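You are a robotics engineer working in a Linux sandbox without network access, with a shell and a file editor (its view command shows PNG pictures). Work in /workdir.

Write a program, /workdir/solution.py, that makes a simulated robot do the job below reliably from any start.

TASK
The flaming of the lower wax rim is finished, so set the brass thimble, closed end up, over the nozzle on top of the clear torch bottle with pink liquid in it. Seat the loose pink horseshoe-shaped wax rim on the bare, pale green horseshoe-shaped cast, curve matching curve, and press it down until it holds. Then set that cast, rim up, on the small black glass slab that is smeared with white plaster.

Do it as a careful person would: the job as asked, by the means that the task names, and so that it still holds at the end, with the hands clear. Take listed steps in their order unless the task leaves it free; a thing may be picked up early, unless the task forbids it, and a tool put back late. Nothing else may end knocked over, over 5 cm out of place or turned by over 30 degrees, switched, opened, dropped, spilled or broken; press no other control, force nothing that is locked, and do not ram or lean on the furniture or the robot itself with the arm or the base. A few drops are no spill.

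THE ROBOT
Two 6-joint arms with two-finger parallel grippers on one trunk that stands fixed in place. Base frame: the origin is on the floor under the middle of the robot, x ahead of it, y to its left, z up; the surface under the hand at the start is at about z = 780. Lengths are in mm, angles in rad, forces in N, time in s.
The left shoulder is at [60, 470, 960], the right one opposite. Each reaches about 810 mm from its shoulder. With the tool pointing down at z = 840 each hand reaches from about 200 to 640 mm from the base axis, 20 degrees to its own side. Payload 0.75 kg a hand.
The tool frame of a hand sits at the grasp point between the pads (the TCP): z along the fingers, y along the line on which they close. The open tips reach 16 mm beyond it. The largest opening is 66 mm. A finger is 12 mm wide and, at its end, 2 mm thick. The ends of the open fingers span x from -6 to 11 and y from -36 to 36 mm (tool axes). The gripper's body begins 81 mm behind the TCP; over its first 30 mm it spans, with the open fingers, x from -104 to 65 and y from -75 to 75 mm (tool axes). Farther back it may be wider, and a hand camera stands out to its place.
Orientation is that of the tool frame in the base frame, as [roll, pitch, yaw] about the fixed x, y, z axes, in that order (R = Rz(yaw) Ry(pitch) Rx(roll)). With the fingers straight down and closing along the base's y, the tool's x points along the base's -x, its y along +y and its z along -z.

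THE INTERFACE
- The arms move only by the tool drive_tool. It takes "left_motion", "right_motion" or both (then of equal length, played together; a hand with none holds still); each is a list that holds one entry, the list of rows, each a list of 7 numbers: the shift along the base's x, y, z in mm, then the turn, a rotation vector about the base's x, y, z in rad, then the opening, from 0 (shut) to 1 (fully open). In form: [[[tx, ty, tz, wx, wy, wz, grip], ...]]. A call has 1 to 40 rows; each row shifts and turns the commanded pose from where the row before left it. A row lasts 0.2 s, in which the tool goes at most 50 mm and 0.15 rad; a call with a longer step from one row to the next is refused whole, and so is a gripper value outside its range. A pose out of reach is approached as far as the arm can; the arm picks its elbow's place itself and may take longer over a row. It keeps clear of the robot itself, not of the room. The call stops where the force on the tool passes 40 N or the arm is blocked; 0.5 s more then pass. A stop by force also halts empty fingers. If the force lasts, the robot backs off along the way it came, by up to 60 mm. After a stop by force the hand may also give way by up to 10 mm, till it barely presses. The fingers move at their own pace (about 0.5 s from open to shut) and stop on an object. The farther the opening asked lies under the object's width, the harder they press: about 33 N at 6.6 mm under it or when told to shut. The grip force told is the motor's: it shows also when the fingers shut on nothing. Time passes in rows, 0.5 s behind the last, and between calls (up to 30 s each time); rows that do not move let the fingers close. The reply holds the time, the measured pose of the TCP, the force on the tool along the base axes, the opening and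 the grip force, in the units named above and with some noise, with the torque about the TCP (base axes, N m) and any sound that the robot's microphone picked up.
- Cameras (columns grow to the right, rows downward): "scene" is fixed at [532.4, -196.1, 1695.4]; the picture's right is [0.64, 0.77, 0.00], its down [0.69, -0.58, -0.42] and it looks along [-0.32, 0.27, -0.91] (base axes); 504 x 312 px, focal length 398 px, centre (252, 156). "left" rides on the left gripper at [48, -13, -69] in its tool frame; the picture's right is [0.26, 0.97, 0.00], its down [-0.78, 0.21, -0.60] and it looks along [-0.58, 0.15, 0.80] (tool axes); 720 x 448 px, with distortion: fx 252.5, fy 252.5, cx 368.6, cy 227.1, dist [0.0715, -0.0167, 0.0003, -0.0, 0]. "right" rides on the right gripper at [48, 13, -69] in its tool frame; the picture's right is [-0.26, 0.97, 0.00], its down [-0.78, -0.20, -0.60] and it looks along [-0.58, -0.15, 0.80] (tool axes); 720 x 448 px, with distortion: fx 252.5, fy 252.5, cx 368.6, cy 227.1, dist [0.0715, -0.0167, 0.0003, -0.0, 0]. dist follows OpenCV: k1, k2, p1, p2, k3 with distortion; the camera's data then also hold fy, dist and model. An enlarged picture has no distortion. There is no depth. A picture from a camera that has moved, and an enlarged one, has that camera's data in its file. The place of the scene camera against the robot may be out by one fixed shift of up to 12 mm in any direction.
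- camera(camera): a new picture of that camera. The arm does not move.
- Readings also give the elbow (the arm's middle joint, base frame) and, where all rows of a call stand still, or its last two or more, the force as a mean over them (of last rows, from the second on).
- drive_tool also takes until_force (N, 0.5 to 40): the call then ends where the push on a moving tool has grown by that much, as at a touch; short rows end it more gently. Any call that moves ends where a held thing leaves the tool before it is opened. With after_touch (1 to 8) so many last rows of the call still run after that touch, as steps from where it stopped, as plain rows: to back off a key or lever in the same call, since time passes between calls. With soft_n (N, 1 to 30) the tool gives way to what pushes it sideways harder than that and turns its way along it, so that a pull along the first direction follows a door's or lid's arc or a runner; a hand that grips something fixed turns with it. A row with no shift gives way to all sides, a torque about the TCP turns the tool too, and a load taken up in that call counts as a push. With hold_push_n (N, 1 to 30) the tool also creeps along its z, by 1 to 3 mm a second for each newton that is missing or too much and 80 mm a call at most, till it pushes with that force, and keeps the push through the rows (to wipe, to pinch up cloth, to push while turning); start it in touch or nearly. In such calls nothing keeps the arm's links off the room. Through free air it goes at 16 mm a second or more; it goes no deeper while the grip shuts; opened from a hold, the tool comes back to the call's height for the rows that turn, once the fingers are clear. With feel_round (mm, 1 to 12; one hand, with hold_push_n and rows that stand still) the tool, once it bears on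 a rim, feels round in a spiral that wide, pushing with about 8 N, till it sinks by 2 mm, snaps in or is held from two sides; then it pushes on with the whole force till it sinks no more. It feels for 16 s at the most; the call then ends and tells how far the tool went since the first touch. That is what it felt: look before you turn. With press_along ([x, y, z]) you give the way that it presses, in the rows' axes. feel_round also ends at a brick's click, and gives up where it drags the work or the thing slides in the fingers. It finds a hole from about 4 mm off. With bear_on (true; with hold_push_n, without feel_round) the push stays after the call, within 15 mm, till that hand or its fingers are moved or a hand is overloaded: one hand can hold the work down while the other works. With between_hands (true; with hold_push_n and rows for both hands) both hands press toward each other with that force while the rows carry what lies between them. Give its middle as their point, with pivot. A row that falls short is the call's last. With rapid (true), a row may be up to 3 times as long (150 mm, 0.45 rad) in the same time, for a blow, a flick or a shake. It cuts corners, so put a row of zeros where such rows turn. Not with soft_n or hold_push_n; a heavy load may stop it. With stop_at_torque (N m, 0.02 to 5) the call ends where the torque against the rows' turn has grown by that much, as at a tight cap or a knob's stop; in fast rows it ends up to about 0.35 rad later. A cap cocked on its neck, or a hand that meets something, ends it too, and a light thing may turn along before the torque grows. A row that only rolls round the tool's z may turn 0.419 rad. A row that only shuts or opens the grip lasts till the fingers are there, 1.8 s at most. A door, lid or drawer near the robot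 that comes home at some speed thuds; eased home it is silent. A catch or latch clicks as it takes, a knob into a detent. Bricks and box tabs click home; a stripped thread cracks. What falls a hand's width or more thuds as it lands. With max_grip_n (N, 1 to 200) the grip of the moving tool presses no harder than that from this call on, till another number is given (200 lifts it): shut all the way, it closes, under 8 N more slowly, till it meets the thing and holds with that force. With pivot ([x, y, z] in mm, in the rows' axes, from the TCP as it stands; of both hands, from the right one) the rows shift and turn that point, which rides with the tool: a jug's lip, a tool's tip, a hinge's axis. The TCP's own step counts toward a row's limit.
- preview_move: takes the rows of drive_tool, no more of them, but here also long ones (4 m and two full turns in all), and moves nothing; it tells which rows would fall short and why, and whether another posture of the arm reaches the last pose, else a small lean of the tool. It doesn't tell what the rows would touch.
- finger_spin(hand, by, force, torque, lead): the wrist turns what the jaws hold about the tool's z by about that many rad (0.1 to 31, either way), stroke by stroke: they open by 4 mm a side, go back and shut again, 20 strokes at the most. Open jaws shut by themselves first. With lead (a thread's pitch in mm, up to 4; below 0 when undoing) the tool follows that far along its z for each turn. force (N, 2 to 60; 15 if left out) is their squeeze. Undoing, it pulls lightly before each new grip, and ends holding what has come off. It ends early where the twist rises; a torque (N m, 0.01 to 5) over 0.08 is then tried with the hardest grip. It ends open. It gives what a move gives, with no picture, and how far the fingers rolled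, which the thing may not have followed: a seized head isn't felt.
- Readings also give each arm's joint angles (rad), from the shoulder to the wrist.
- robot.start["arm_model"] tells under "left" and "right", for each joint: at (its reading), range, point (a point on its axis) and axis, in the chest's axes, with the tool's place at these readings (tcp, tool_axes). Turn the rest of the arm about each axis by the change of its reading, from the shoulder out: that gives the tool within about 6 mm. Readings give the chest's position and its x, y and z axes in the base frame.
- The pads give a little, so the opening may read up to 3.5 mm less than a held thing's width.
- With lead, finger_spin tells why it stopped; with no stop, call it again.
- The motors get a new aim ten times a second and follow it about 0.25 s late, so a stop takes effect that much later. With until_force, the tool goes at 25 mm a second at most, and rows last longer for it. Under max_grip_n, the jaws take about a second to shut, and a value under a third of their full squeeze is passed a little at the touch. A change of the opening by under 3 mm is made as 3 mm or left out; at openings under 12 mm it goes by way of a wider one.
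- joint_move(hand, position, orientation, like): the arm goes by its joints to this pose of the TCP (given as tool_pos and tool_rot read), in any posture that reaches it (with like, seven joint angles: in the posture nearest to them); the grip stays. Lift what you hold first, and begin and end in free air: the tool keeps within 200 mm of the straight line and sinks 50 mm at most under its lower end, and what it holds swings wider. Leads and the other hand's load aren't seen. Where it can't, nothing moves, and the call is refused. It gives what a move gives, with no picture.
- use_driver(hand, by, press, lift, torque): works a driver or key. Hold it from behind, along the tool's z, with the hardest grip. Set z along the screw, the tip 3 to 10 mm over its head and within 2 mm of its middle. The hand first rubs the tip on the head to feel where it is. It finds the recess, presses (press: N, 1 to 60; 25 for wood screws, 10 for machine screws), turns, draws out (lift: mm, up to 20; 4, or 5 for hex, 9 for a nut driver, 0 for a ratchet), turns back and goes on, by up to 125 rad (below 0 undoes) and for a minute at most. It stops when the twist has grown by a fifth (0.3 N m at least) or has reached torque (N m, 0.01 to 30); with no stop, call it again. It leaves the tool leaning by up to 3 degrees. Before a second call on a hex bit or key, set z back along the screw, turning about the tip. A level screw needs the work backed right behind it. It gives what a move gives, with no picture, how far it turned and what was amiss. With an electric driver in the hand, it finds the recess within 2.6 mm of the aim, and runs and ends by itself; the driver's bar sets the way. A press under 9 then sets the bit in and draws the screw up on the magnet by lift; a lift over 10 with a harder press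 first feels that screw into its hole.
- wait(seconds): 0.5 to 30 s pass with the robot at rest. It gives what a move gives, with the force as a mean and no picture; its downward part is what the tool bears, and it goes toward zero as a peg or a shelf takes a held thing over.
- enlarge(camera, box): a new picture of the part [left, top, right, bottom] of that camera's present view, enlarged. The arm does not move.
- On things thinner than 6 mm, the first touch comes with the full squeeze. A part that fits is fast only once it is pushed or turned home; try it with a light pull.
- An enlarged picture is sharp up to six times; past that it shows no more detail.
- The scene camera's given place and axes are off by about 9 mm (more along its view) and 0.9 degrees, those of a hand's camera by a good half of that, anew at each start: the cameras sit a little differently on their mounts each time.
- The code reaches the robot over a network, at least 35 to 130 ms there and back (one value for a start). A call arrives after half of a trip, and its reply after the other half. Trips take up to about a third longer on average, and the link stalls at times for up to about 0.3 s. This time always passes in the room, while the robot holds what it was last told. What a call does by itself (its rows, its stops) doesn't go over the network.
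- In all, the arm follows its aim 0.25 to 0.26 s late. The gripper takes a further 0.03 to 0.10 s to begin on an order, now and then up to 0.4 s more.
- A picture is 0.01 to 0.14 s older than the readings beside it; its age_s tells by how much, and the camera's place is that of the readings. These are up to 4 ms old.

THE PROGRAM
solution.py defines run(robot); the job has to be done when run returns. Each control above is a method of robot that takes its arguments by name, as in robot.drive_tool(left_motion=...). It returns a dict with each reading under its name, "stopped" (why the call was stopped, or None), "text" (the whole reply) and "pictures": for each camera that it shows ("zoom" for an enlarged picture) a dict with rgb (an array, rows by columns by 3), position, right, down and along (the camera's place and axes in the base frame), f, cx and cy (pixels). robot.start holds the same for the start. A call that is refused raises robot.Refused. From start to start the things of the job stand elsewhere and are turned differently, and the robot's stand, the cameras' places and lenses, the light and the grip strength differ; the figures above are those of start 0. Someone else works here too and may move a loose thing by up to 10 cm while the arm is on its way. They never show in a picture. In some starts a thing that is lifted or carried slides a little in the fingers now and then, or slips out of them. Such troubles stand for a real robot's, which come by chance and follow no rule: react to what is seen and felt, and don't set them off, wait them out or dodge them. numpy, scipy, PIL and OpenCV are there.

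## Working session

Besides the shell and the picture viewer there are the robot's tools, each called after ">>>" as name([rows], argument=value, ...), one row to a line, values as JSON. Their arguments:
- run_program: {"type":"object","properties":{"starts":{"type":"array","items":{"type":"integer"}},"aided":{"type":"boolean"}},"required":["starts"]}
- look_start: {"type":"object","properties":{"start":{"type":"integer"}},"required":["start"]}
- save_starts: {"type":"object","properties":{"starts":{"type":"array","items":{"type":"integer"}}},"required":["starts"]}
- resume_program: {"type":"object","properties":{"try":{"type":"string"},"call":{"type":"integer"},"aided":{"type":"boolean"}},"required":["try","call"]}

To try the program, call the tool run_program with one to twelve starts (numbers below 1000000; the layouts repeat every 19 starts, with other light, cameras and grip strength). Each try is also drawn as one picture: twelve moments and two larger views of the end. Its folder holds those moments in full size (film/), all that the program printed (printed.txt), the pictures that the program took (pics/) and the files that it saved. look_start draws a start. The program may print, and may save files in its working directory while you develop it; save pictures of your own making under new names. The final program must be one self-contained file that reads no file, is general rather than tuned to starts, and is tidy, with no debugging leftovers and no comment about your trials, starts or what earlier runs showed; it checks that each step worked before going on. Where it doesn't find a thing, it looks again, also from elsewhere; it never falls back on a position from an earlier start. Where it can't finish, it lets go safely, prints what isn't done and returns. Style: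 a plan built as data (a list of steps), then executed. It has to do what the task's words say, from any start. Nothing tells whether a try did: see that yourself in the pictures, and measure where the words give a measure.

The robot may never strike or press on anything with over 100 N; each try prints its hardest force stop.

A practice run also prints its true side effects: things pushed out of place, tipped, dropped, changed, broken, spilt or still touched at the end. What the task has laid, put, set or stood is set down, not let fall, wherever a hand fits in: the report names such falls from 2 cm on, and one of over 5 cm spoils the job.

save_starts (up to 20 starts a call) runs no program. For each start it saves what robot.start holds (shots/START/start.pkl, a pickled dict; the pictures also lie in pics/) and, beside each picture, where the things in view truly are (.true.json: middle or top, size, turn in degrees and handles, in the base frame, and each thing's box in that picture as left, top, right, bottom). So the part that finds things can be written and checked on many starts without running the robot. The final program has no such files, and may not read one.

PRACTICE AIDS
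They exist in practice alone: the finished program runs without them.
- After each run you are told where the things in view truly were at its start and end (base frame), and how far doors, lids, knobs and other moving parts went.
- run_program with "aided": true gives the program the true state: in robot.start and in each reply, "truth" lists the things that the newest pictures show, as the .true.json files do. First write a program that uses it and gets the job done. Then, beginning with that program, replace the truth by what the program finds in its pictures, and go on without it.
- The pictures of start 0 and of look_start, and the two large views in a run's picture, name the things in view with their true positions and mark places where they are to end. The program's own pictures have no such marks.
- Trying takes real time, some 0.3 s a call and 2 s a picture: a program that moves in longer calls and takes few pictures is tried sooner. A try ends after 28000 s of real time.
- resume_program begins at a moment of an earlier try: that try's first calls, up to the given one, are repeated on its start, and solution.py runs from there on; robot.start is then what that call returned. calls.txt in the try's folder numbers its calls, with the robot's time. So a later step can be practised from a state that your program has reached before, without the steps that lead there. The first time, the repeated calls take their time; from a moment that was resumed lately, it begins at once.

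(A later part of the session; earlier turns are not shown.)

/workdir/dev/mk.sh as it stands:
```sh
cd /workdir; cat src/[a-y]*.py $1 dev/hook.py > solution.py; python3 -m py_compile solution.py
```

```bash
cd /workdir && bash dev/mk.sh && grep -c LOG solution.py && cp -r src dev/src_v12 && cat dev/sum.py
```

```text
24
import sys,glob,pickle,re,numpy as np
for d in sorted(glob.glob(f'/workdir/runs/{sys.argv[1]}*'),key=lambda d:(d.split('_')[0],int(d.split('start')[1]))):
    t=open(d+'/dev.txt').read().splitlines(); out=[]
    for l in t:
        l=re.sub(' +',' ',l)
        if re.search('TROUBLE|STOP|TEXT',l): out.append(l.replace('TROUBLE','T:').replace("TEXT ['heard: snap']",'SNAP')[:110])
        m=re.search(r'accept (v\d+) (.*) (left|right|scene) merit (\S+).* sur (\S+)',l)
        if m and float(m[5])>5: out.append(f'{l.split()[0]}{m[1]} {m[2]} sur {float(m[5]):.0f}')
        if m and float(m[4])<.68: out.append(f'{l.split()[0]}{m[1]} {m[2]} merit {m[4]}')
        m=re.search(r'^\[(\d+)\] reject (v\d+) (.*) (left|right|scene) merit (\S+)',l)
        if m and int(m[1])>5 : out.append(f'[{m[1]}]{m[2]} rej {m[3]} {m[4]} {m[5]}')
        m=re.search(r'press (\d+)',l)
        if m and int(m[1])>5: out.append('press'+m[1])
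        m=re.search(r'touch ([69])',l)
        if m: out.append(l.split()[0]+'touch'+m[1])
        m=re.search(r'route (\w+) \S+ (-\S+)',l)
        if m: out.append(l.split()[0]+'route'+m[2])
        if 'grasp inf' in l: out.append('relay')
    print(d.split('/')[-1],'; '.join(out).replace('  ',' '))
```

>>> run_program(starts=[312,313,314,315,316,317,318,319,320,321,322,323])

```text
start 312: the program ran to its end; ended at 130 s after 89 calls; force stops 0; side effects: none; picture: runs/053_start312/film.png
truly, at the start (base frame, mm): tall snuffing thimble middle [340.0, -263.0, 797.0], turned 153.0 degrees; torch head middle [406.0, -211.0, 916.0], turned 79.0 degrees; lower jaw cast middle [302.0, 124.0, 791.0], turned 140.0 degrees; mixing slab middle [496.0, 133.0, 782.0], turned -96.0 degrees; alcohol torch middle [406.0, -211.0, 843.0], turned 79.0 degrees; lower wax rim middle [344.0, -30.0, 790.0], turned -90.0 degrees; plaster lump middle [518.0, 96.0, 789.0], turned -93.0 degrees; hot rim plate middle [570.0, -184.0, 789.0], turned -87.0 degrees; sponge middle [555.0, -400.0, 796.0]
truly, at the end (base frame, mm): tall snuffing thimble middle [404.0, -211.0, 926.0], turned 74.0 degrees; torch head middle [406.0, -211.0, 916.0], turned 80.0 degrees; lower jaw cast middle [489.0, 165.0, 796.0], turned -124.0 degrees; mixing slab middle [496.0, 133.0, 782.0], turned -96.0 degrees; alcohol torch middle [406.0, -211.0, 843.0], turned 80.0 degrees; lower wax rim middle [484.0, 168.0, 809.0], turned -126.0 degrees; sponge middle [555.0, -400.0, 796.0]; hot rim plate middle [570.0, -184.0, 789.0], turned -87.0 degrees
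truly, parts that move: curing box door turns from 0 (shut) to 115 (open) degrees: 0 at the start, 0 to 0 on the way, 0 at the end; start button slides from 0 (shut) to 3 (open) mm: -0 at the start, -0 to -0 on the way, -0 at the end; tooth box lid turns from 0 (shut) to 170 (open) degrees: -0 at the start, -0 to -0 on the way, -0 at the end; pliers handle turns from 0 (shut) to -22 (open) degrees: 0 at the start, 0 to 0 on the way, 0 at the end

start 313: the program ran to its end; ended at 141 s after 101 calls; force stops 0; side effects: none; picture: runs/053_start313/film.png
truly, at the start (base frame, mm): tall snuffing thimble middle [275.0, -106.0, 797.0], turned -95.0 degrees; torch head middle [426.0, -127.0, 916.0], turned -97.0 degrees; lower jaw cast middle [336.0, 253.0, 791.0], turned -27.0 degrees; mixing slab middle [482.0, 77.0, 782.0], turned 146.0 degrees; alcohol torch middle [426.0, -127.0, 843.0], turned -97.0 degrees; lower wax rim middle [344.0, 20.0, 790.0], turned -90.0 degrees; plaster lump middle [440.0, 75.0, 789.0], turned 149.0 degrees; hot rim plate middle [570.0, -134.0, 789.0], turned -87.0 degrees
truly, at the end (base frame, mm): tall snuffing thimble middle [427.0, -128.0, 926.0], turned -99.0 degrees; torch head middle [426.0, -127.0, 916.0], turned -97.0 degrees; lower jaw cast middle [509.0, 74.0, 796.0], turned 70.0 degrees; mixing slab middle [482.0, 77.0, 782.0], turned 146.0 degrees; alcohol torch middle [426.0, -127.0, 843.0], turned -97.0 degrees; sponge middle [555.0, -350.0, 796.0]; plaster lump middle [440.0, 75.0, 789.0], turned 149.0 degrees
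truly, parts that move: curing box door turns from 0 (shut) to 115 (open) degrees: 0 at the start, 0 to 0 on the way, 0 at the end; start button slides from 0 (shut) to 3 (open) mm: -0 at the start, -0 to -0 on the way, -0 at the end; tooth box lid turns from 0 (shut) to 170 (open) degrees: -0 at the start, -0 to -0 on the way, -0 at the end; tooth box lid turns from 0 (shut) to 170 (open) degrees: -0 at the start, -0 to -0 on the way, -0 at the end; tooth box lid turns from 0 (shut) to 170 (open) degrees: -0 at the start, -0 to -0 on the way, -0 at the end; pliers handle turns from 0 (shut) to -22 (open) degrees: 0 at the start, 0 to 0 on the way, 0 at the end
the thimble is not where it was

start 314: the program ran to its end; ended at 117 s after 83 calls; force stops 0; side effects: none; picture: runs/053_start314/film.png
truly, at the start (base frame, mm): tall snuffing thimble middle [372.0, -84.0, 797.0], turned 132.0 degrees; torch head middle [401.0, -193.0, 916.0], turned 62.0 degrees; lower jaw cast middle [318.0, 251.0, 791.0], turned -13.0 degrees; mixing slab middle [469.0, 158.0, 782.0], turned 137.0 degrees; lower wax rim middle [344.0, 20.0, 790.0], turned -90.0 degrees; plaster lump middle [427.0, 163.0, 789.0], turned 140.0 degrees; alcohol torch middle [401.0, -193.0, 843.0], turned 62.0 degrees
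truly, at the end (base frame, mm): tall snuffing thimble middle [399.0, -193.0, 926.0], turned -153.0 degrees; torch head middle [401.0, -193.0, 916.0], turned 62.0 degrees; lower jaw cast middle [496.0, 149.0, 796.0], turned 62.0 degrees; mixing slab middle [469.0, 158.0, 782.0], turned 137.0 degrees; alcohol torch middle [401.0, -193.0, 843.0], turned 62.0 degrees; plaster lump middle [427.0, 163.0, 789.0], turned 140.0 degrees; lower wax rim middle [501.0, 147.0, 809.0], turned 62.0 degrees; sponge middle [555.0, -350.0, 796.0]
truly, parts that move: tooth box lid turns from 0 (shut) to 170 (open) degrees: -0 at the start, -0 to -0 on the way, -0 at the end; curing box door turns from 0 (shut) to 115 (open) degrees: 0 at the start, 0 to 0 on the way, 0 at the end; tooth box lid turns from 0 (shut) to 170 (open) degrees: -0 at the start, -0 to -0 on the way, -0 at the end; tooth box lid turns from 0 (shut) to 170 (open) degrees: -0 at the start, -0 to -0 on the way, -0 at the end; start button slides from 0 (shut) to 3 (open) mm: -0 at the start, -0 to -0 on the way, -0 at the end; pliers handle turns from 0 (shut) to -22 (open) degrees: 0 at the start, 0 to 0 on the way, 0 at the end

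start 315: the program ran to its end; ended at 116 s after 84 calls; force stops 0; side effects: none; picture: runs/053_start315/film.png
truly, at the start (base frame, mm): tall snuffing thimble middle [340.0, -172.0, 797.0], turned 47.0 degrees; torch head middle [427.0, -108.0, 916.0], turned -47.0 degrees; lower jaw cast middle [421.0, 217.0, 791.0], turned 177.0 degrees; mixing slab middle [484.0, 62.0, 782.0], turned -120.0 degrees; alcohol torch middle [427.0, -108.0, 843.0], turned -47.0 degrees; lower wax rim middle [344.0, 20.0, 790.0], turned -90.0 degrees; plaster lump middle [489.0, 20.0, 789.0], turned -117.0 degrees; hot rim plate middle [570.0, -134.0, 789.0], turned -87.0 degrees
truly, at the end (base frame, mm): tall snuffing thimble middle [425.0, -107.0, 926.0], turned 100.0 degrees; torch head middle [427.0, -108.0, 916.0], turned -47.0 degrees; lower jaw cast middle [488.0, 92.0, 796.0], turned -150.0 degrees; mixing slab middle [484.0, 62.0, 782.0], turned -120.0 degrees; alcohol torch middle [427.0, -108.0, 843.0], turned -47.0 degrees; sponge middle [555.0, -350.0, 796.0]; lower wax rim middle [485.0, 97.0, 809.0], turned -150.0 degrees
truly, parts that move: curing box door turns from 0 (shut) to 115 (open) degrees: 0 at the start, 0 to 0 on the way, 0 at the end; dial turns from 0 (shut) to 355 (open) degrees: 0 at the start, 0 to 0 on the way, 0 at the end; tooth box lid turns from 0 (shut) to 170 (open) degrees: -0 at the start, -0 to -0 on the way, -0 at the end; start button slides from 0 (shut) to 3 (open) mm: -0 at the start, -0 to -0 on the way, -0 at the end; tooth box lid turns from 0 (shut) to 170 (open) degrees: -0 at the start, -0 to -0 on the way, -0 at the end; tooth box lid turns from 0 (shut) to 170 (open) degrees: -0 at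 the start, -0 to -0 on the way, -0 at the end; tooth box lid turns from 0 (shut) to 170 (open) degrees: -0 at the start, -0 to -0 on the way, -0 at the end; pliers handle turns from 0 (shut) to -22 (open) degrees: 0 at the start, 0 to 0 on the way, 0 at the end

start 316: the program ran to its end; ended at 166 s after 116 calls; force stops 0; side effects: none; picture: runs/053_start316/film.png
truly, at the start (base frame, mm): tall snuffing thimble middle [260.0, -71.0, 797.0], turned 81.0 degrees; torch head middle [392.0, -57.0, 916.0], turned 95.0 degrees; lower jaw cast middle [443.0, 250.0, 791.0], turned 152.0 degrees; mixing slab middle [463.0, 56.0, 782.0], turned -5.0 degrees; alcohol torch middle [392.0, -57.0, 843.0], turned 95.0 degrees; lower wax rim middle [344.0, 20.0, 790.0], turned -90.0 degrees; plaster lump middle [499.0, 78.0, 789.0], turned -2.0 degrees; hot rim plate middle [570.0, -134.0, 789.0], turned -87.0 degrees
truly, at the end (base frame, mm): tall snuffing thimble middle [393.0, -57.0, 926.0], turned -28.0 degrees; torch head middle [392.0, -57.0, 916.0], turned 95.0 degrees; lower jaw cast middle [434.0, 59.0, 796.0], turned -155.0 degrees; mixing slab middle [463.0, 56.0, 782.0], turned -5.0 degrees; alcohol torch middle [392.0, -57.0, 843.0], turned 95.0 degrees; lower wax rim middle [432.0, 64.0, 809.0], turned -155.0 degrees; sponge middle [555.0, -350.0, 796.0]
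truly, parts that move: tooth box lid turns from 0 (shut) to 170 (open) degrees: -0 at the start, -0 to -0 on the way, -0 at the end; curing box door turns from 0 (shut) to 115 (open) degrees: 0 at the start, 0 to 0 on the way, 0 at the end; tooth box lid turns from 0 (shut) to 170 (open) degrees: -0 at the start, -0 to -0 on the way, -0 at the end; tooth box lid turns from 0 (shut) to 170 (open) degrees: -0 at the start, -0 to -0 on the way, -0 at the end; tooth box lid turns from 0 (shut) to 170 (open) degrees: -0 at the start, -0 to -0 on the way, -0 at the end; tooth box lid turns from 0 (shut) to 170 (open) degrees: -0 at the start, -0 to -0 on the way, -0 at the end; pliers handle turns from 0 (shut) to -22 (open) degrees: 0 at the start, 0 to 0 on the way, 0 at the end

start 317: the program ran to its end; ended at 148 s after 100 calls; force stops 0; side effects: none; picture: runs/053_start317/film.png
truly, at the start (base frame, mm): tall snuffing thimble middle [322.0, -180.0, 797.0], turned 17.0 degrees; torch head middle [377.0, -87.0, 916.0], turned -92.0 degrees; lower jaw cast middle [330.0, 115.0, 791.0], turned -54.0 degrees; mixing slab middle [469.0, 171.0, 782.0], turned -160.0 degrees; alcohol torch middle [377.0, -87.0, 843.0], turned -92.0 degrees; lower wax rim middle [344.0, 20.0, 790.0], turned -90.0 degrees; plaster lump middle [446.0, 136.0, 789.0], turned -157.0 degrees; hot rim plate middle [570.0, -134.0, 789.0], turned -87.0 degrees; sponge middle [555.0, -350.0, 796.0]
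truly, at the end (base frame, mm): tall snuffing thimble middle [376.0, -86.0, 926.0], turned -8.0 degrees; torch head middle [377.0, -87.0, 916.0], turned -92.0 degrees; lower jaw cast middle [477.0, 189.0, 796.0], turned -100.0 degrees; mixing slab middle [469.0, 171.0, 782.0], turned -160.0 degrees; alcohol torch middle [377.0, -87.0, 843.0], turned -92.0 degrees; lower wax rim middle [472.0, 190.0, 809.0], turned -100.0 degrees; plaster lump middle [446.0, 136.0, 789.0], turned -157.0 degrees; sponge middle [555.0, -350.0, 796.0]
truly, parts that move: curing box door turns from 0 (shut) to 115 (open) degrees: 0 at the start, 0 to 0 on the way, 0 at the end; start button slides from 0 (shut) to 3 (open) mm: -0 at the start, -0 to -0 on the way, -0 at the end; top drawer slides from 0 (shut) to 320 (open) mm: 0 at the start, 0 to 0 on the way, 0 at the end; tooth box lid turns from 0 (shut) to 170 (open) degrees: -0 at the start, -0 to -0 on the way, -0 at the end; tooth box lid turns from 0 (shut) to 170 (open) degrees: -0 at the start, -0 to -0 on the way, -0 at the end; tooth box lid turns from 0 (shut) to 170 (open) degrees: -0 at the start, -0 to -0 on the way, -0 at the end; pliers handle turns from 0 (shut) to -22 (open) degrees: 0 at the start, 0 to 0 on the way, 0 at the end
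the thimble is not where it was

start 318: the program ran to its end; ended at 145 s after 106 calls; force stops 0; side effects: none; picture: runs/053_start318/film.png
truly, at the start (base frame, mm): tall snuffing thimble middle [470.0, -19.0, 797.0], turned 86.0 degrees; torch head middle [444.0, -166.0, 916.0], turned -126.0 degrees; lower jaw cast middle [409.0, 276.0, 791.0], turned -53.0 degrees; mixing slab middle [500.0, 129.0, 782.0], turned 172.0 degrees; alcohol torch middle [444.0, -166.0, 843.0], turned -126.0 degrees; lower wax rim middle [394.0, 20.0, 790.0], turned -90.0 degrees; plaster lump middle [463.0, 109.0, 789.0], turned 175.0 degrees; hot rim plate middle [620.0, -134.0, 789.0], turned -87.0 degrees
truly, at the end (base frame, mm): tall snuffing thimble middle [443.0, -165.0, 926.0], turned 44.0 degrees; torch head middle [444.0, -166.0, 916.0], turned -126.0 degrees; lower jaw cast middle [516.0, 141.0, 796.0], turned -128.0 degrees; mixing slab middle [500.0, 129.0, 782.0], turned 172.0 degrees; alcohol torch middle [444.0, -166.0, 843.0], turned -126.0 degrees; lower wax rim middle [512.0, 145.0, 809.0], turned -128.0 degrees; plaster lump middle [463.0, 109.0, 789.0], turned 175.0 degrees
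truly, parts that move: tooth box lid turns from 0 (shut) to 170 (open) degrees: -0 at the start, -0 to -0 on the way, -0 at the end; tooth box lid turns from 0 (shut) to 170 (open) degrees: -0 at the start, -0 to -0 on the way, -0 at the end; tooth box lid turns from 0 (shut) to 170 (open) degrees: -0 at the start, -0 to -0 on the way, -0 at the end; tooth box lid turns from 0 (shut) to 170 (open) degrees: -0 at the start, -0 to -0 on the way, -0 at the end; dial turns from 0 (shut) to 355 (open) degrees: 0 at the start, 0 to 0 on the way, 0 at the end; tooth box lid turns from 0 (shut) to 170 (open) degrees: -0 at the start, -0 to -0 on the way, -0 at the end; curing box door turns from 0 (shut) to 115 (open) degrees: 0 at the start, 0 to 0 on the way, 0 at the end; start button slides from 0 (shut) to 3 (open) mm: -0 at the start, -0 to -0 on the way, -0 at the end
the thimble is not where it was

start 319: the program ran to its end; ended at 169 s after 115 calls; force stops 0; side effects: none; picture: runs/053_start319/film.png
truly, at the start (base frame, mm): tall snuffing thimble middle [251.0, -9.0, 797.0], turned 176.0 degrees; torch head middle [425.0, -67.0, 916.0], turned 145.0 degrees; lower jaw cast middle [372.0, 219.0, 791.0], turned 69.0 degrees; mixing slab middle [478.0, 86.0, 782.0], turned -13.0 degrees; alcohol torch middle [425.0, -67.0, 843.0], turned 145.0 degrees; lower wax rim middle [344.0, 20.0, 790.0], turned -90.0 degrees; plaster lump middle [517.0, 103.0, 789.0], turned -10.0 degrees; hot rim plate middle [570.0, -134.0, 789.0], turned -87.0 degrees
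truly, at the end (base frame, mm): tall snuffing thimble middle [425.0, -67.0, 926.0], turned 174.0 degrees; torch head middle [425.0, -67.0, 916.0], turned 145.0 degrees; lower jaw cast middle [463.0, 74.0, 796.0], turned 47.0 degrees; mixing slab middle [478.0, 86.0, 782.0], turned -13.0 degrees; alcohol torch middle [425.0, -67.0, 843.0], turned 145.0 degrees; sponge middle [555.0, -350.0, 796.0]; lower wax rim middle [467.0, 70.0, 809.0], turned 47.0 degrees
truly, parts that move: curing box door turns from 0 (shut) to 115 (open) degrees: 0 at the start, 0 to 0 on the way, 0 at the end; tooth box lid turns from 0 (shut) to 170 (open) degrees: -0 at the start, -0 to -0 on the way, -0 at the end; tooth box lid turns from 0 (shut) to 170 (open) degrees: -0 at the start, -0 to -0 on the way, -0 at the end; tooth box lid turns from 0 (shut) to 170 (open) degrees: -0 at the start, -0 to -0 on the way, -0 at the end; tooth box lid turns from 0 (shut) to 170 (open) degrees: -0 at the start, -0 to -0 on the way, -0 at the end; pliers handle turns from 0 (shut) to -22 (open) degrees: 0 at the start, 0 to 0 on the way, 0 at the end; tooth box lid turns from 0 (shut) to 170 (open) degrees: -0 at the start, -0 to -0 on the way, -0 at the end
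the thimble is not where it was
stopped in row 10 (left hand): the held thing left the tool; the commanded pose is now the measured one

start 320: the program ran to its end; ended at 144 s after 111 calls; force stops 0; side effects: none; picture: runs/053_start320/film.png
truly, at the start (base frame, mm): tall snuffing thimble middle [451.0, -207.0, 797.0], turned -119.0 degrees; torch head middle [480.0, -110.0, 916.0], turned 72.0 degrees; lower jaw cast middle [285.0, 114.0, 791.0], turned -67.0 degrees; mixing slab middle [498.0, 76.0, 782.0], turned 24.0 degrees; alcohol torch middle [480.0, -110.0, 843.0], turned 72.0 degrees; lower wax rim middle [344.0, -30.0, 790.0], turned -90.0 degrees; plaster lump middle [519.0, 113.0, 789.0], turned 27.0 degrees; hot rim plate middle [570.0, -184.0, 789.0], turned -87.0 degrees; sponge middle [555.0, -400.0, 796.0]
truly, at the end (base frame, mm): tall snuffing thimble middle [479.0, -111.0, 926.0], turned 171.0 degrees; torch head middle [480.0, -110.0, 916.0], turned 72.0 degrees; lower jaw cast middle [470.0, 65.0, 796.0], turned -126.0 degrees; mixing slab middle [498.0, 76.0, 782.0], turned 24.0 degrees; alcohol torch middle [480.0, -110.0, 843.0], turned 72.0 degrees; sponge middle [555.0, -400.0, 796.0]; lower wax rim middle [466.0, 68.0, 809.0], turned -127.0 degrees
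truly, parts that move: curing box door turns from 0 (shut) to 115 (open) degrees: 0 at the start, 0 to 0 on the way, 0 at the end; start button slides from 0 (shut) to 3 (open) mm: -0 at the start, -0 to -0 on the way, -0 at the end; kitchen scale tare button slides from 0 (shut) to 2 (open) mm: -0 at the start, -0 to -0 on the way, -0 at the end; tooth box lid turns from 0 (shut) to 170 (open) degrees: -0 at the start, -0 to -0 on the way, -0 at the end; tooth box lid turns from 0 (shut) to 170 (open) degrees: -0 at the start, -0 to -0 on the way, -0 at the end; tooth box lid turns from 0 (shut) to 170 (open) degrees: -0 at the start, -0 to -0 on the way, -0 at the end; tooth box lid turns from 0 (shut) to 170 (open) degrees: -0 at the start, -0 to -0 on the way, -0 at the end; dial turns from 0 (shut) to 355 (open) degrees: 0 at the start, 0 to 0 on the way, 0 at the end
the thimble is not where it was

start 321: the program ran to its end; ended at 169 s after 114 calls; force stops 0; side effects: none; picture: runs/053_start321/film.png
truly, at the start (base frame, mm): tall snuffing thimble middle [267.0, -206.0, 797.0], turned -112.0 degrees; torch head middle [467.0, -126.0, 916.0], turned -41.0 degrees; lower jaw cast middle [326.0, 81.0, 791.0], turned -128.0 degrees; mixing slab middle [508.0, 73.0, 782.0], turned 105.0 degrees; lower wax rim middle [344.0, -30.0, 790.0], turned -90.0 degrees; alcohol torch middle [467.0, -126.0, 843.0], turned -41.0 degrees; plaster lump middle [475.0, 99.0, 789.0], turned 108.0 degrees; hot rim plate middle [570.0, -184.0, 789.0], turned -87.0 degrees
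truly, at the end (base frame, mm): tall snuffing thimble middle [465.0, -126.0, 926.0], turned 157.0 degrees; torch head middle [467.0, -126.0, 916.0], turned -41.0 degrees; lower jaw cast middle [522.0, 53.0, 796.0], turned 45.0 degrees; mixing slab middle [508.0, 73.0, 782.0], turned 106.0 degrees; alcohol torch middle [467.0, -126.0, 843.0], turned -41.0 degrees; sponge middle [555.0, -400.0, 796.0]; plaster lump middle [475.0, 99.0, 789.0], turned 109.0 degrees
truly, parts that move: curing box door turns from 0 (shut) to 115 (open) degrees: 0 at the start, 0 to 0 on the way, 0 at the end; tooth box lid turns from 0 (shut) to 170 (open) degrees: -0 at the start, -0 to -0 on the way, -0 at the end; tooth box lid turns from 0 (shut) to 170 (open) degrees: -0 at the start, -0 to -0 on the way, -0 at the end; tooth box lid turns from 0 (shut) to 170 (open) degrees: -0 at the start, -0 to -0 on the way, -0 at the end; tooth box lid turns from 0 (shut) to 170 (open) degrees: -0 at the start, -0 to -0 on the way, -0 at the end; tooth box lid turns from 0 (shut) to 170 (open) degrees: -0 at the start, -0 to -0 on the way, -0 at the end; pliers handle turns from 0 (shut) to -22 (open) degrees: 0 at the start, 0 to 0 on the way, 0 at the end

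start 322: the program ran to its end; ended at 119 s after 83 calls; force stops 0; side effects: none; picture: runs/053_start322/film.png
truly, at the start (base frame, mm): tall snuffing thimble middle [254.0, 46.0, 797.0], turned 32.0 degrees; torch head middle [447.0, -186.0, 916.0], turned 89.0 degrees; lower jaw cast middle [284.0, 136.0, 791.0], turned 18.0 degrees; mixing slab middle [461.0, 71.0, 782.0], turned 1.0 degrees; alcohol torch middle [447.0, -186.0, 843.0], turned 89.0 degrees; lower wax rim middle [344.0, 20.0, 790.0], turned -90.0 degrees; hot rim plate middle [570.0, -134.0, 789.0], turned -87.0 degrees; plaster lump middle [495.0, 96.0, 789.0], turned 4.0 degrees; sponge middle [555.0, -350.0, 796.0]
truly, at the end (base frame, mm): tall snuffing thimble middle [447.0, -186.0, 926.0], turned -48.0 degrees; torch head middle [447.0, -186.0, 916.0], turned 88.0 degrees; lower jaw cast middle [449.0, 56.0, 796.0], turned 61.0 degrees; mixing slab middle [461.0, 71.0, 782.0], turned 1.0 degrees; alcohol torch middle [447.0, -186.0, 843.0], turned 88.0 degrees; sponge middle [555.0, -350.0, 796.0]; lower wax rim middle [454.0, 53.0, 809.0], turned 61.0 degrees; plaster lump middle [495.0, 96.0, 789.0], turned 4.0 degrees
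truly, parts that move: curing box door turns from 0 (shut) to 115 (open) degrees: 0 at the start, 0 to 0 on the way, 0 at the end; start button slides from 0 (shut) to 3 (open) mm: -0 at the start, -0 to -0 on the way, -0 at the end; tooth box lid turns from 0 (shut) to 170 (open) degrees: -0 at the start, -0 to -0 on the way, -0 at the end; tooth box lid turns from 0 (shut) to 170 (open) degrees: -0 at the start, -0 to -0 on the way, -0 at the end; tooth box lid turns from 0 (shut) to 170 (open) degrees: -0 at the start, -0 to -0 on the way, -0 at the end

start 323: the program ran to its end; ended at 236 s after 153 calls; force stops 0; side effects: none; picture: runs/053_start323/film.png
truly, at the start (base frame, mm): tall snuffing thimble middle [325.0, -228.0, 797.0], turned -34.0 degrees; torch head middle [473.0, -75.0, 916.0], turned 21.0 degrees; lower jaw cast middle [295.0, 145.0, 791.0], turned -15.0 degrees; mixing slab middle [476.0, 79.0, 782.0], turned 144.0 degrees; lower wax rim middle [344.0, 20.0, 790.0], turned -90.0 degrees; plaster lump middle [434.0, 79.0, 789.0], turned 147.0 degrees; alcohol torch middle [473.0, -75.0, 843.0], turned 21.0 degrees; hot rim plate middle [570.0, -134.0, 789.0], turned -87.0 degrees; sponge middle [555.0, -350.0, 796.0]
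truly, at the end (base frame, mm): tall snuffing thimble middle [471.0, -74.0, 926.0], turned 78.0 degrees; torch head middle [473.0, -75.0, 916.0], turned 21.0 degrees; lower jaw cast middle [506.0, 75.0, 796.0], turned 69.0 degrees; mixing slab middle [476.0, 79.0, 782.0], turned 144.0 degrees; plaster lump middle [434.0, 79.0, 789.0], turned 147.0 degrees; alcohol torch middle [473.0, -75.0, 843.0], turned 21.0 degrees; sponge middle [555.0, -350.0, 796.0]; lower wax rim middle [511.0, 73.0, 809.0], turned 69.0 degrees
truly, parts that move: curing box door turns from 0 (shut) to 115 (open) degrees: 0 at the start, 0 to 0 on the way, 0 at the end; start button slides from 0 (shut) to 3 (open) mm: -0 at the start, -0 to -0 on the way, -0 at the end; dial turns from 0 (shut) to 355 (open) degrees: 0 at the start, 0 to 0 on the way, 0 at the end; tooth box lid turns from 0 (shut) to 170 (open) degrees: -0 at the start, -0 to -0 on the way, -0 at the end; tooth box lid turns from 0 (shut) to 170 (open) degrees: -0 at the start, -0 to -0 on the way, -0 at the end; tooth box lid turns from 0 (shut) to 170 (open) degrees: -0 at the start, -0 to -0 on the way, -0 at the end; tooth box lid turns from 0 (shut) to 170 (open) degrees: -0 at the start, -0 to -0 on the way, -0 at the end; tooth box lid turns from 0 (shut) to 170 (open) degrees: -0 at the start, -0 to -0 on the way, -0 at the end
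stopped in row 17 (left hand): the held thing left the tool; the commanded pose is now the measured one
the rim had tumbled
```

```bash
cd /workdir && python3 dev/sum.py 053; ls runs/053_start313 | head -30; ls runs/053_start313/pics | tail -4; ls runs/053_start321/pics | tail -4; cat dev/pt.py
```

```text
053_start312 [1]v002 thimble merit 0.64; [3]v009 rim merit 0.51; [41]route-0.15; [51] SNAP; [52]v046 cast sur 5; [70]route-0.31
053_start313 [3]v008 rim merit 0.54; [10]v017 rej thimble right 0.00; [10] T: the thimble is not where it was; [15]v019 rej upturned thimble left 0.00; [64] SNAP
053_start314 [3]v008 rim merit 0.53; [3]v009 rim merit 0.51; [4]v012 cast merit 0.64; [15]route-0.83; [37]route-0.76; [47] SNAP
053_start315 [3]v009 cast merit 0.63; [14]route-0.39; [16]v017 thimble sur 17; [30]v028 rej rim left 0.03; [30]v029 rej rim scene 0.29; [50] SNAP
053_start316 [3]v008 cast merit 0.62; [14]route-0.85; [30]v028 rej rim left 0.09; [30]v029 rim merit 0.50; relay; [40]v033 rim sur 5; [48]v036 rim sur 7; [78] SNAP
053_start317 [3]v009 cast merit 0.66; [7]v013 rej thimble right 0.02; [7] T: the thimble is not where it was; [11]v015 rej thimble left 0.80; [22]route-0.19; [40]v035 rej rim left 0.00; [40]v036 rim merit 0.49; [63] SNAP
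053_start318 [10]v017 rej thimble right 0.00; [10] T: the thimble is not where it was; [15]v018 rej toppled thimble right 0.61; [16]v019 rej upturned thimble scene 0.45; [17]v020 rej thimble scene 0.65; [40]route-0.33; [62]route-0.95; [72] SNAP
053_start319 [2]v004 thimble merit 0.60; [4]v009 rim merit 0.56; [4]v010 rim merit 0.47; [5]v013 cast merit 0.56; [6]v016 rej slab right 0.29; [9]v017 rej thimble right 0.16; [9] T: the thimble is not where it was; [13]v019 rej thimble left 0.00; [13]v020 thimble merit 0.64; [24]route-0.21; [48]v040 rim sur 12; [54] SNAP; [74] STOP stopped in row 10 (left hand): the held thing left the tool; the commanded pose is now the measured ; [74] T: stopped in row 10 (left hand): the held thing left the tool; the commanded pose is now the measured on; [87]v058 rej cast with the rim left 0.00; [109]v073 cast with the rim sur 6
053_start320 [7]v013 rej thimble right 0.02; [7] T: the thimble is not where it was; [12]v015 rej thimble left 0.00; [25]v022 rej thimble right 0.66; [27]v024 thimble sur 36; [33]v031 torch merit 0.65; [36]v033 torch merit 0.60; [39]v034 torch merit 0.67; [43]v037 rej upturned rim left 0.00; [43]v038 rej upturned rim right 0.00; [69] SNAP; [90]route-0.58
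053_start321 [42]v031 rej rim scene 0.45; [55]route-0.67; [69] SNAP
053_start322 [15]route-0.79; [47] SNAP
053_start323 [3]v008 rim merit 0.64; [4]v012 cast merit 0.65; [15]route-0.12; [37]route-0.06; [38] STOP stopped in row 17 (left hand): the held thing left the tool; the commanded pose is now the measured ; [38] T: stopped in row 17 (left hand): the held thing left the tool; the commanded pose is now the measured on; [52]v035 rej upturned rim scene 0.25; [68]v041 upturned rim sur 9; [92] T: the rim had tumbled; [97]v051 rej upturned rim right 0.00; [97]v052 rej upturned rim scene 0.29; [117] SNAP
calls.txt
dev.txt
film
film.png
log.pkl
pics
printed.txt
solution.py
v001_thimble.jpg
v002_thimble.jpg
v003_thimble.jpg
v004_torch.jpg
v005_torch.jpg
v006_torch.jpg
v007_rim.jpg
v008_rim.jpg
v009_rim.jpg
v010_cast.jpg
v011_cast.jpg
v012_cast.jpg
v013_slab.jpg
v014_slab.jpg
v015_slab.jpg
v016_thimble.jpg
v017_thimble.jpg
v018_upturned thimble.jpg
v019_upturned thimble.jpg
v020_upturned thimble.jpg
v021_upturned thimble.jpg
v022_thimble.jpg
117_zoom.json
117_zoom.png
119_zoom.json
119_zoom.png
132_zoom.json
132_zoom.png
133_zoom.json
133_zoom.png
import cv2,numpy as np,sys,glob
W=int(sys.argv[1]); ims=[]
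for a in sys.argv[2:]:
    if not a.isdigit(): d=a; continue
    i=cv2.imread(glob.glob(f'/workdir/runs/{d}/pics/{int(a):03d}_*.png')[0]); s=min(W/i.shape[1],0.8*W/i.shape[0]); ims.append(cv2.resize(i,None,fx=s,fy=s,interpolation=cv2.INTER_AREA))
c=max(1,1440//W); H=max(i.shape[0] for i in ims); o=np.zeros((H*((len(ims)+c-1)//c),W*min(c,len(ims)),3),'u1')
for k,i in enumerate(ims): o[k//c*H:k//c*H+i.shape[0],k%c*W:k%c*W+i.shape[1]]=i
cv2.imwrite('/tmp/a.png',o)
```

```bash
cd /workdir && python3 dev/pt.py 480 053_start313 117 119 053_start321 132 133; ls runs/053_start313/pics | tail -12;  ls runs/053_start321/pics | tail -12
```

```text
106_zoom.json
106_zoom.png
108_zoom.json
108_zoom.png
111_zoom.json
111_zoom.png
115_zoom.json
115_zoom.png
117_zoom.json
117_zoom.png
119_zoom.json
119_zoom.png
120_zoom.json
120_zoom.png
123_zoom.json
123_zoom.png
126_zoom.json
126_zoom.png
129_zoom.json
129_zoom.png
132_zoom.json
132_zoom.png
133_zoom.json
133_zoom.png
```

View /tmp/a.png

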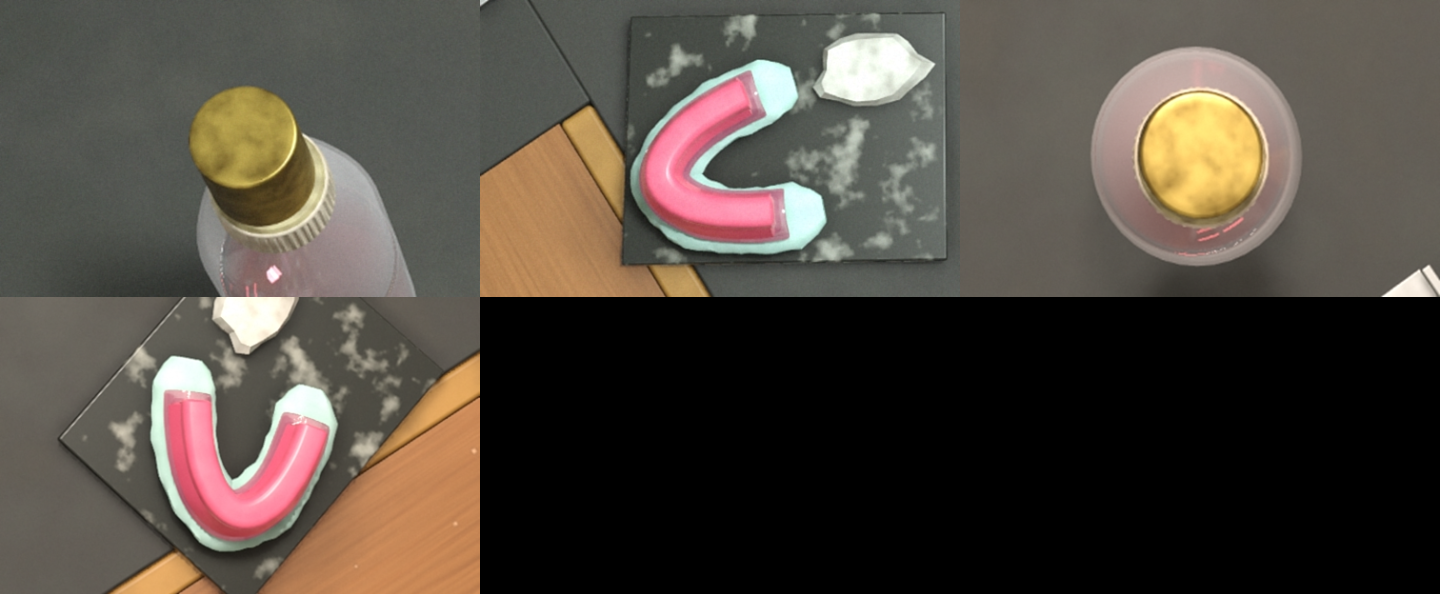

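```bash
cd /workdir/dev && python3 final.py && cd .. && python3 -m py_compile solution.py && cp solution.py dev/final_053.py && grep -n -i "log(\|open(\|pickle\|truth" solution.py | head -20; python3 -m pyflakes solution.py 2>&1 | head
```

```text
unused local blue in pink
unused local blue in mint
unused local blue in blush
unused local green in white
unused local blue in black
unused local blue in charcoal
unused def run
1716 lines, longest 120
193:        self.colours = np.moveaxis(np.log((rgb + 8) / grey).astype(np.float32), 2, 0)
806:    def open(self, opening=None):
814:        self.open()
1406:        hand.open(grip.opening)
1549:                hand.open()
python3.13: No module named pyflakes
```

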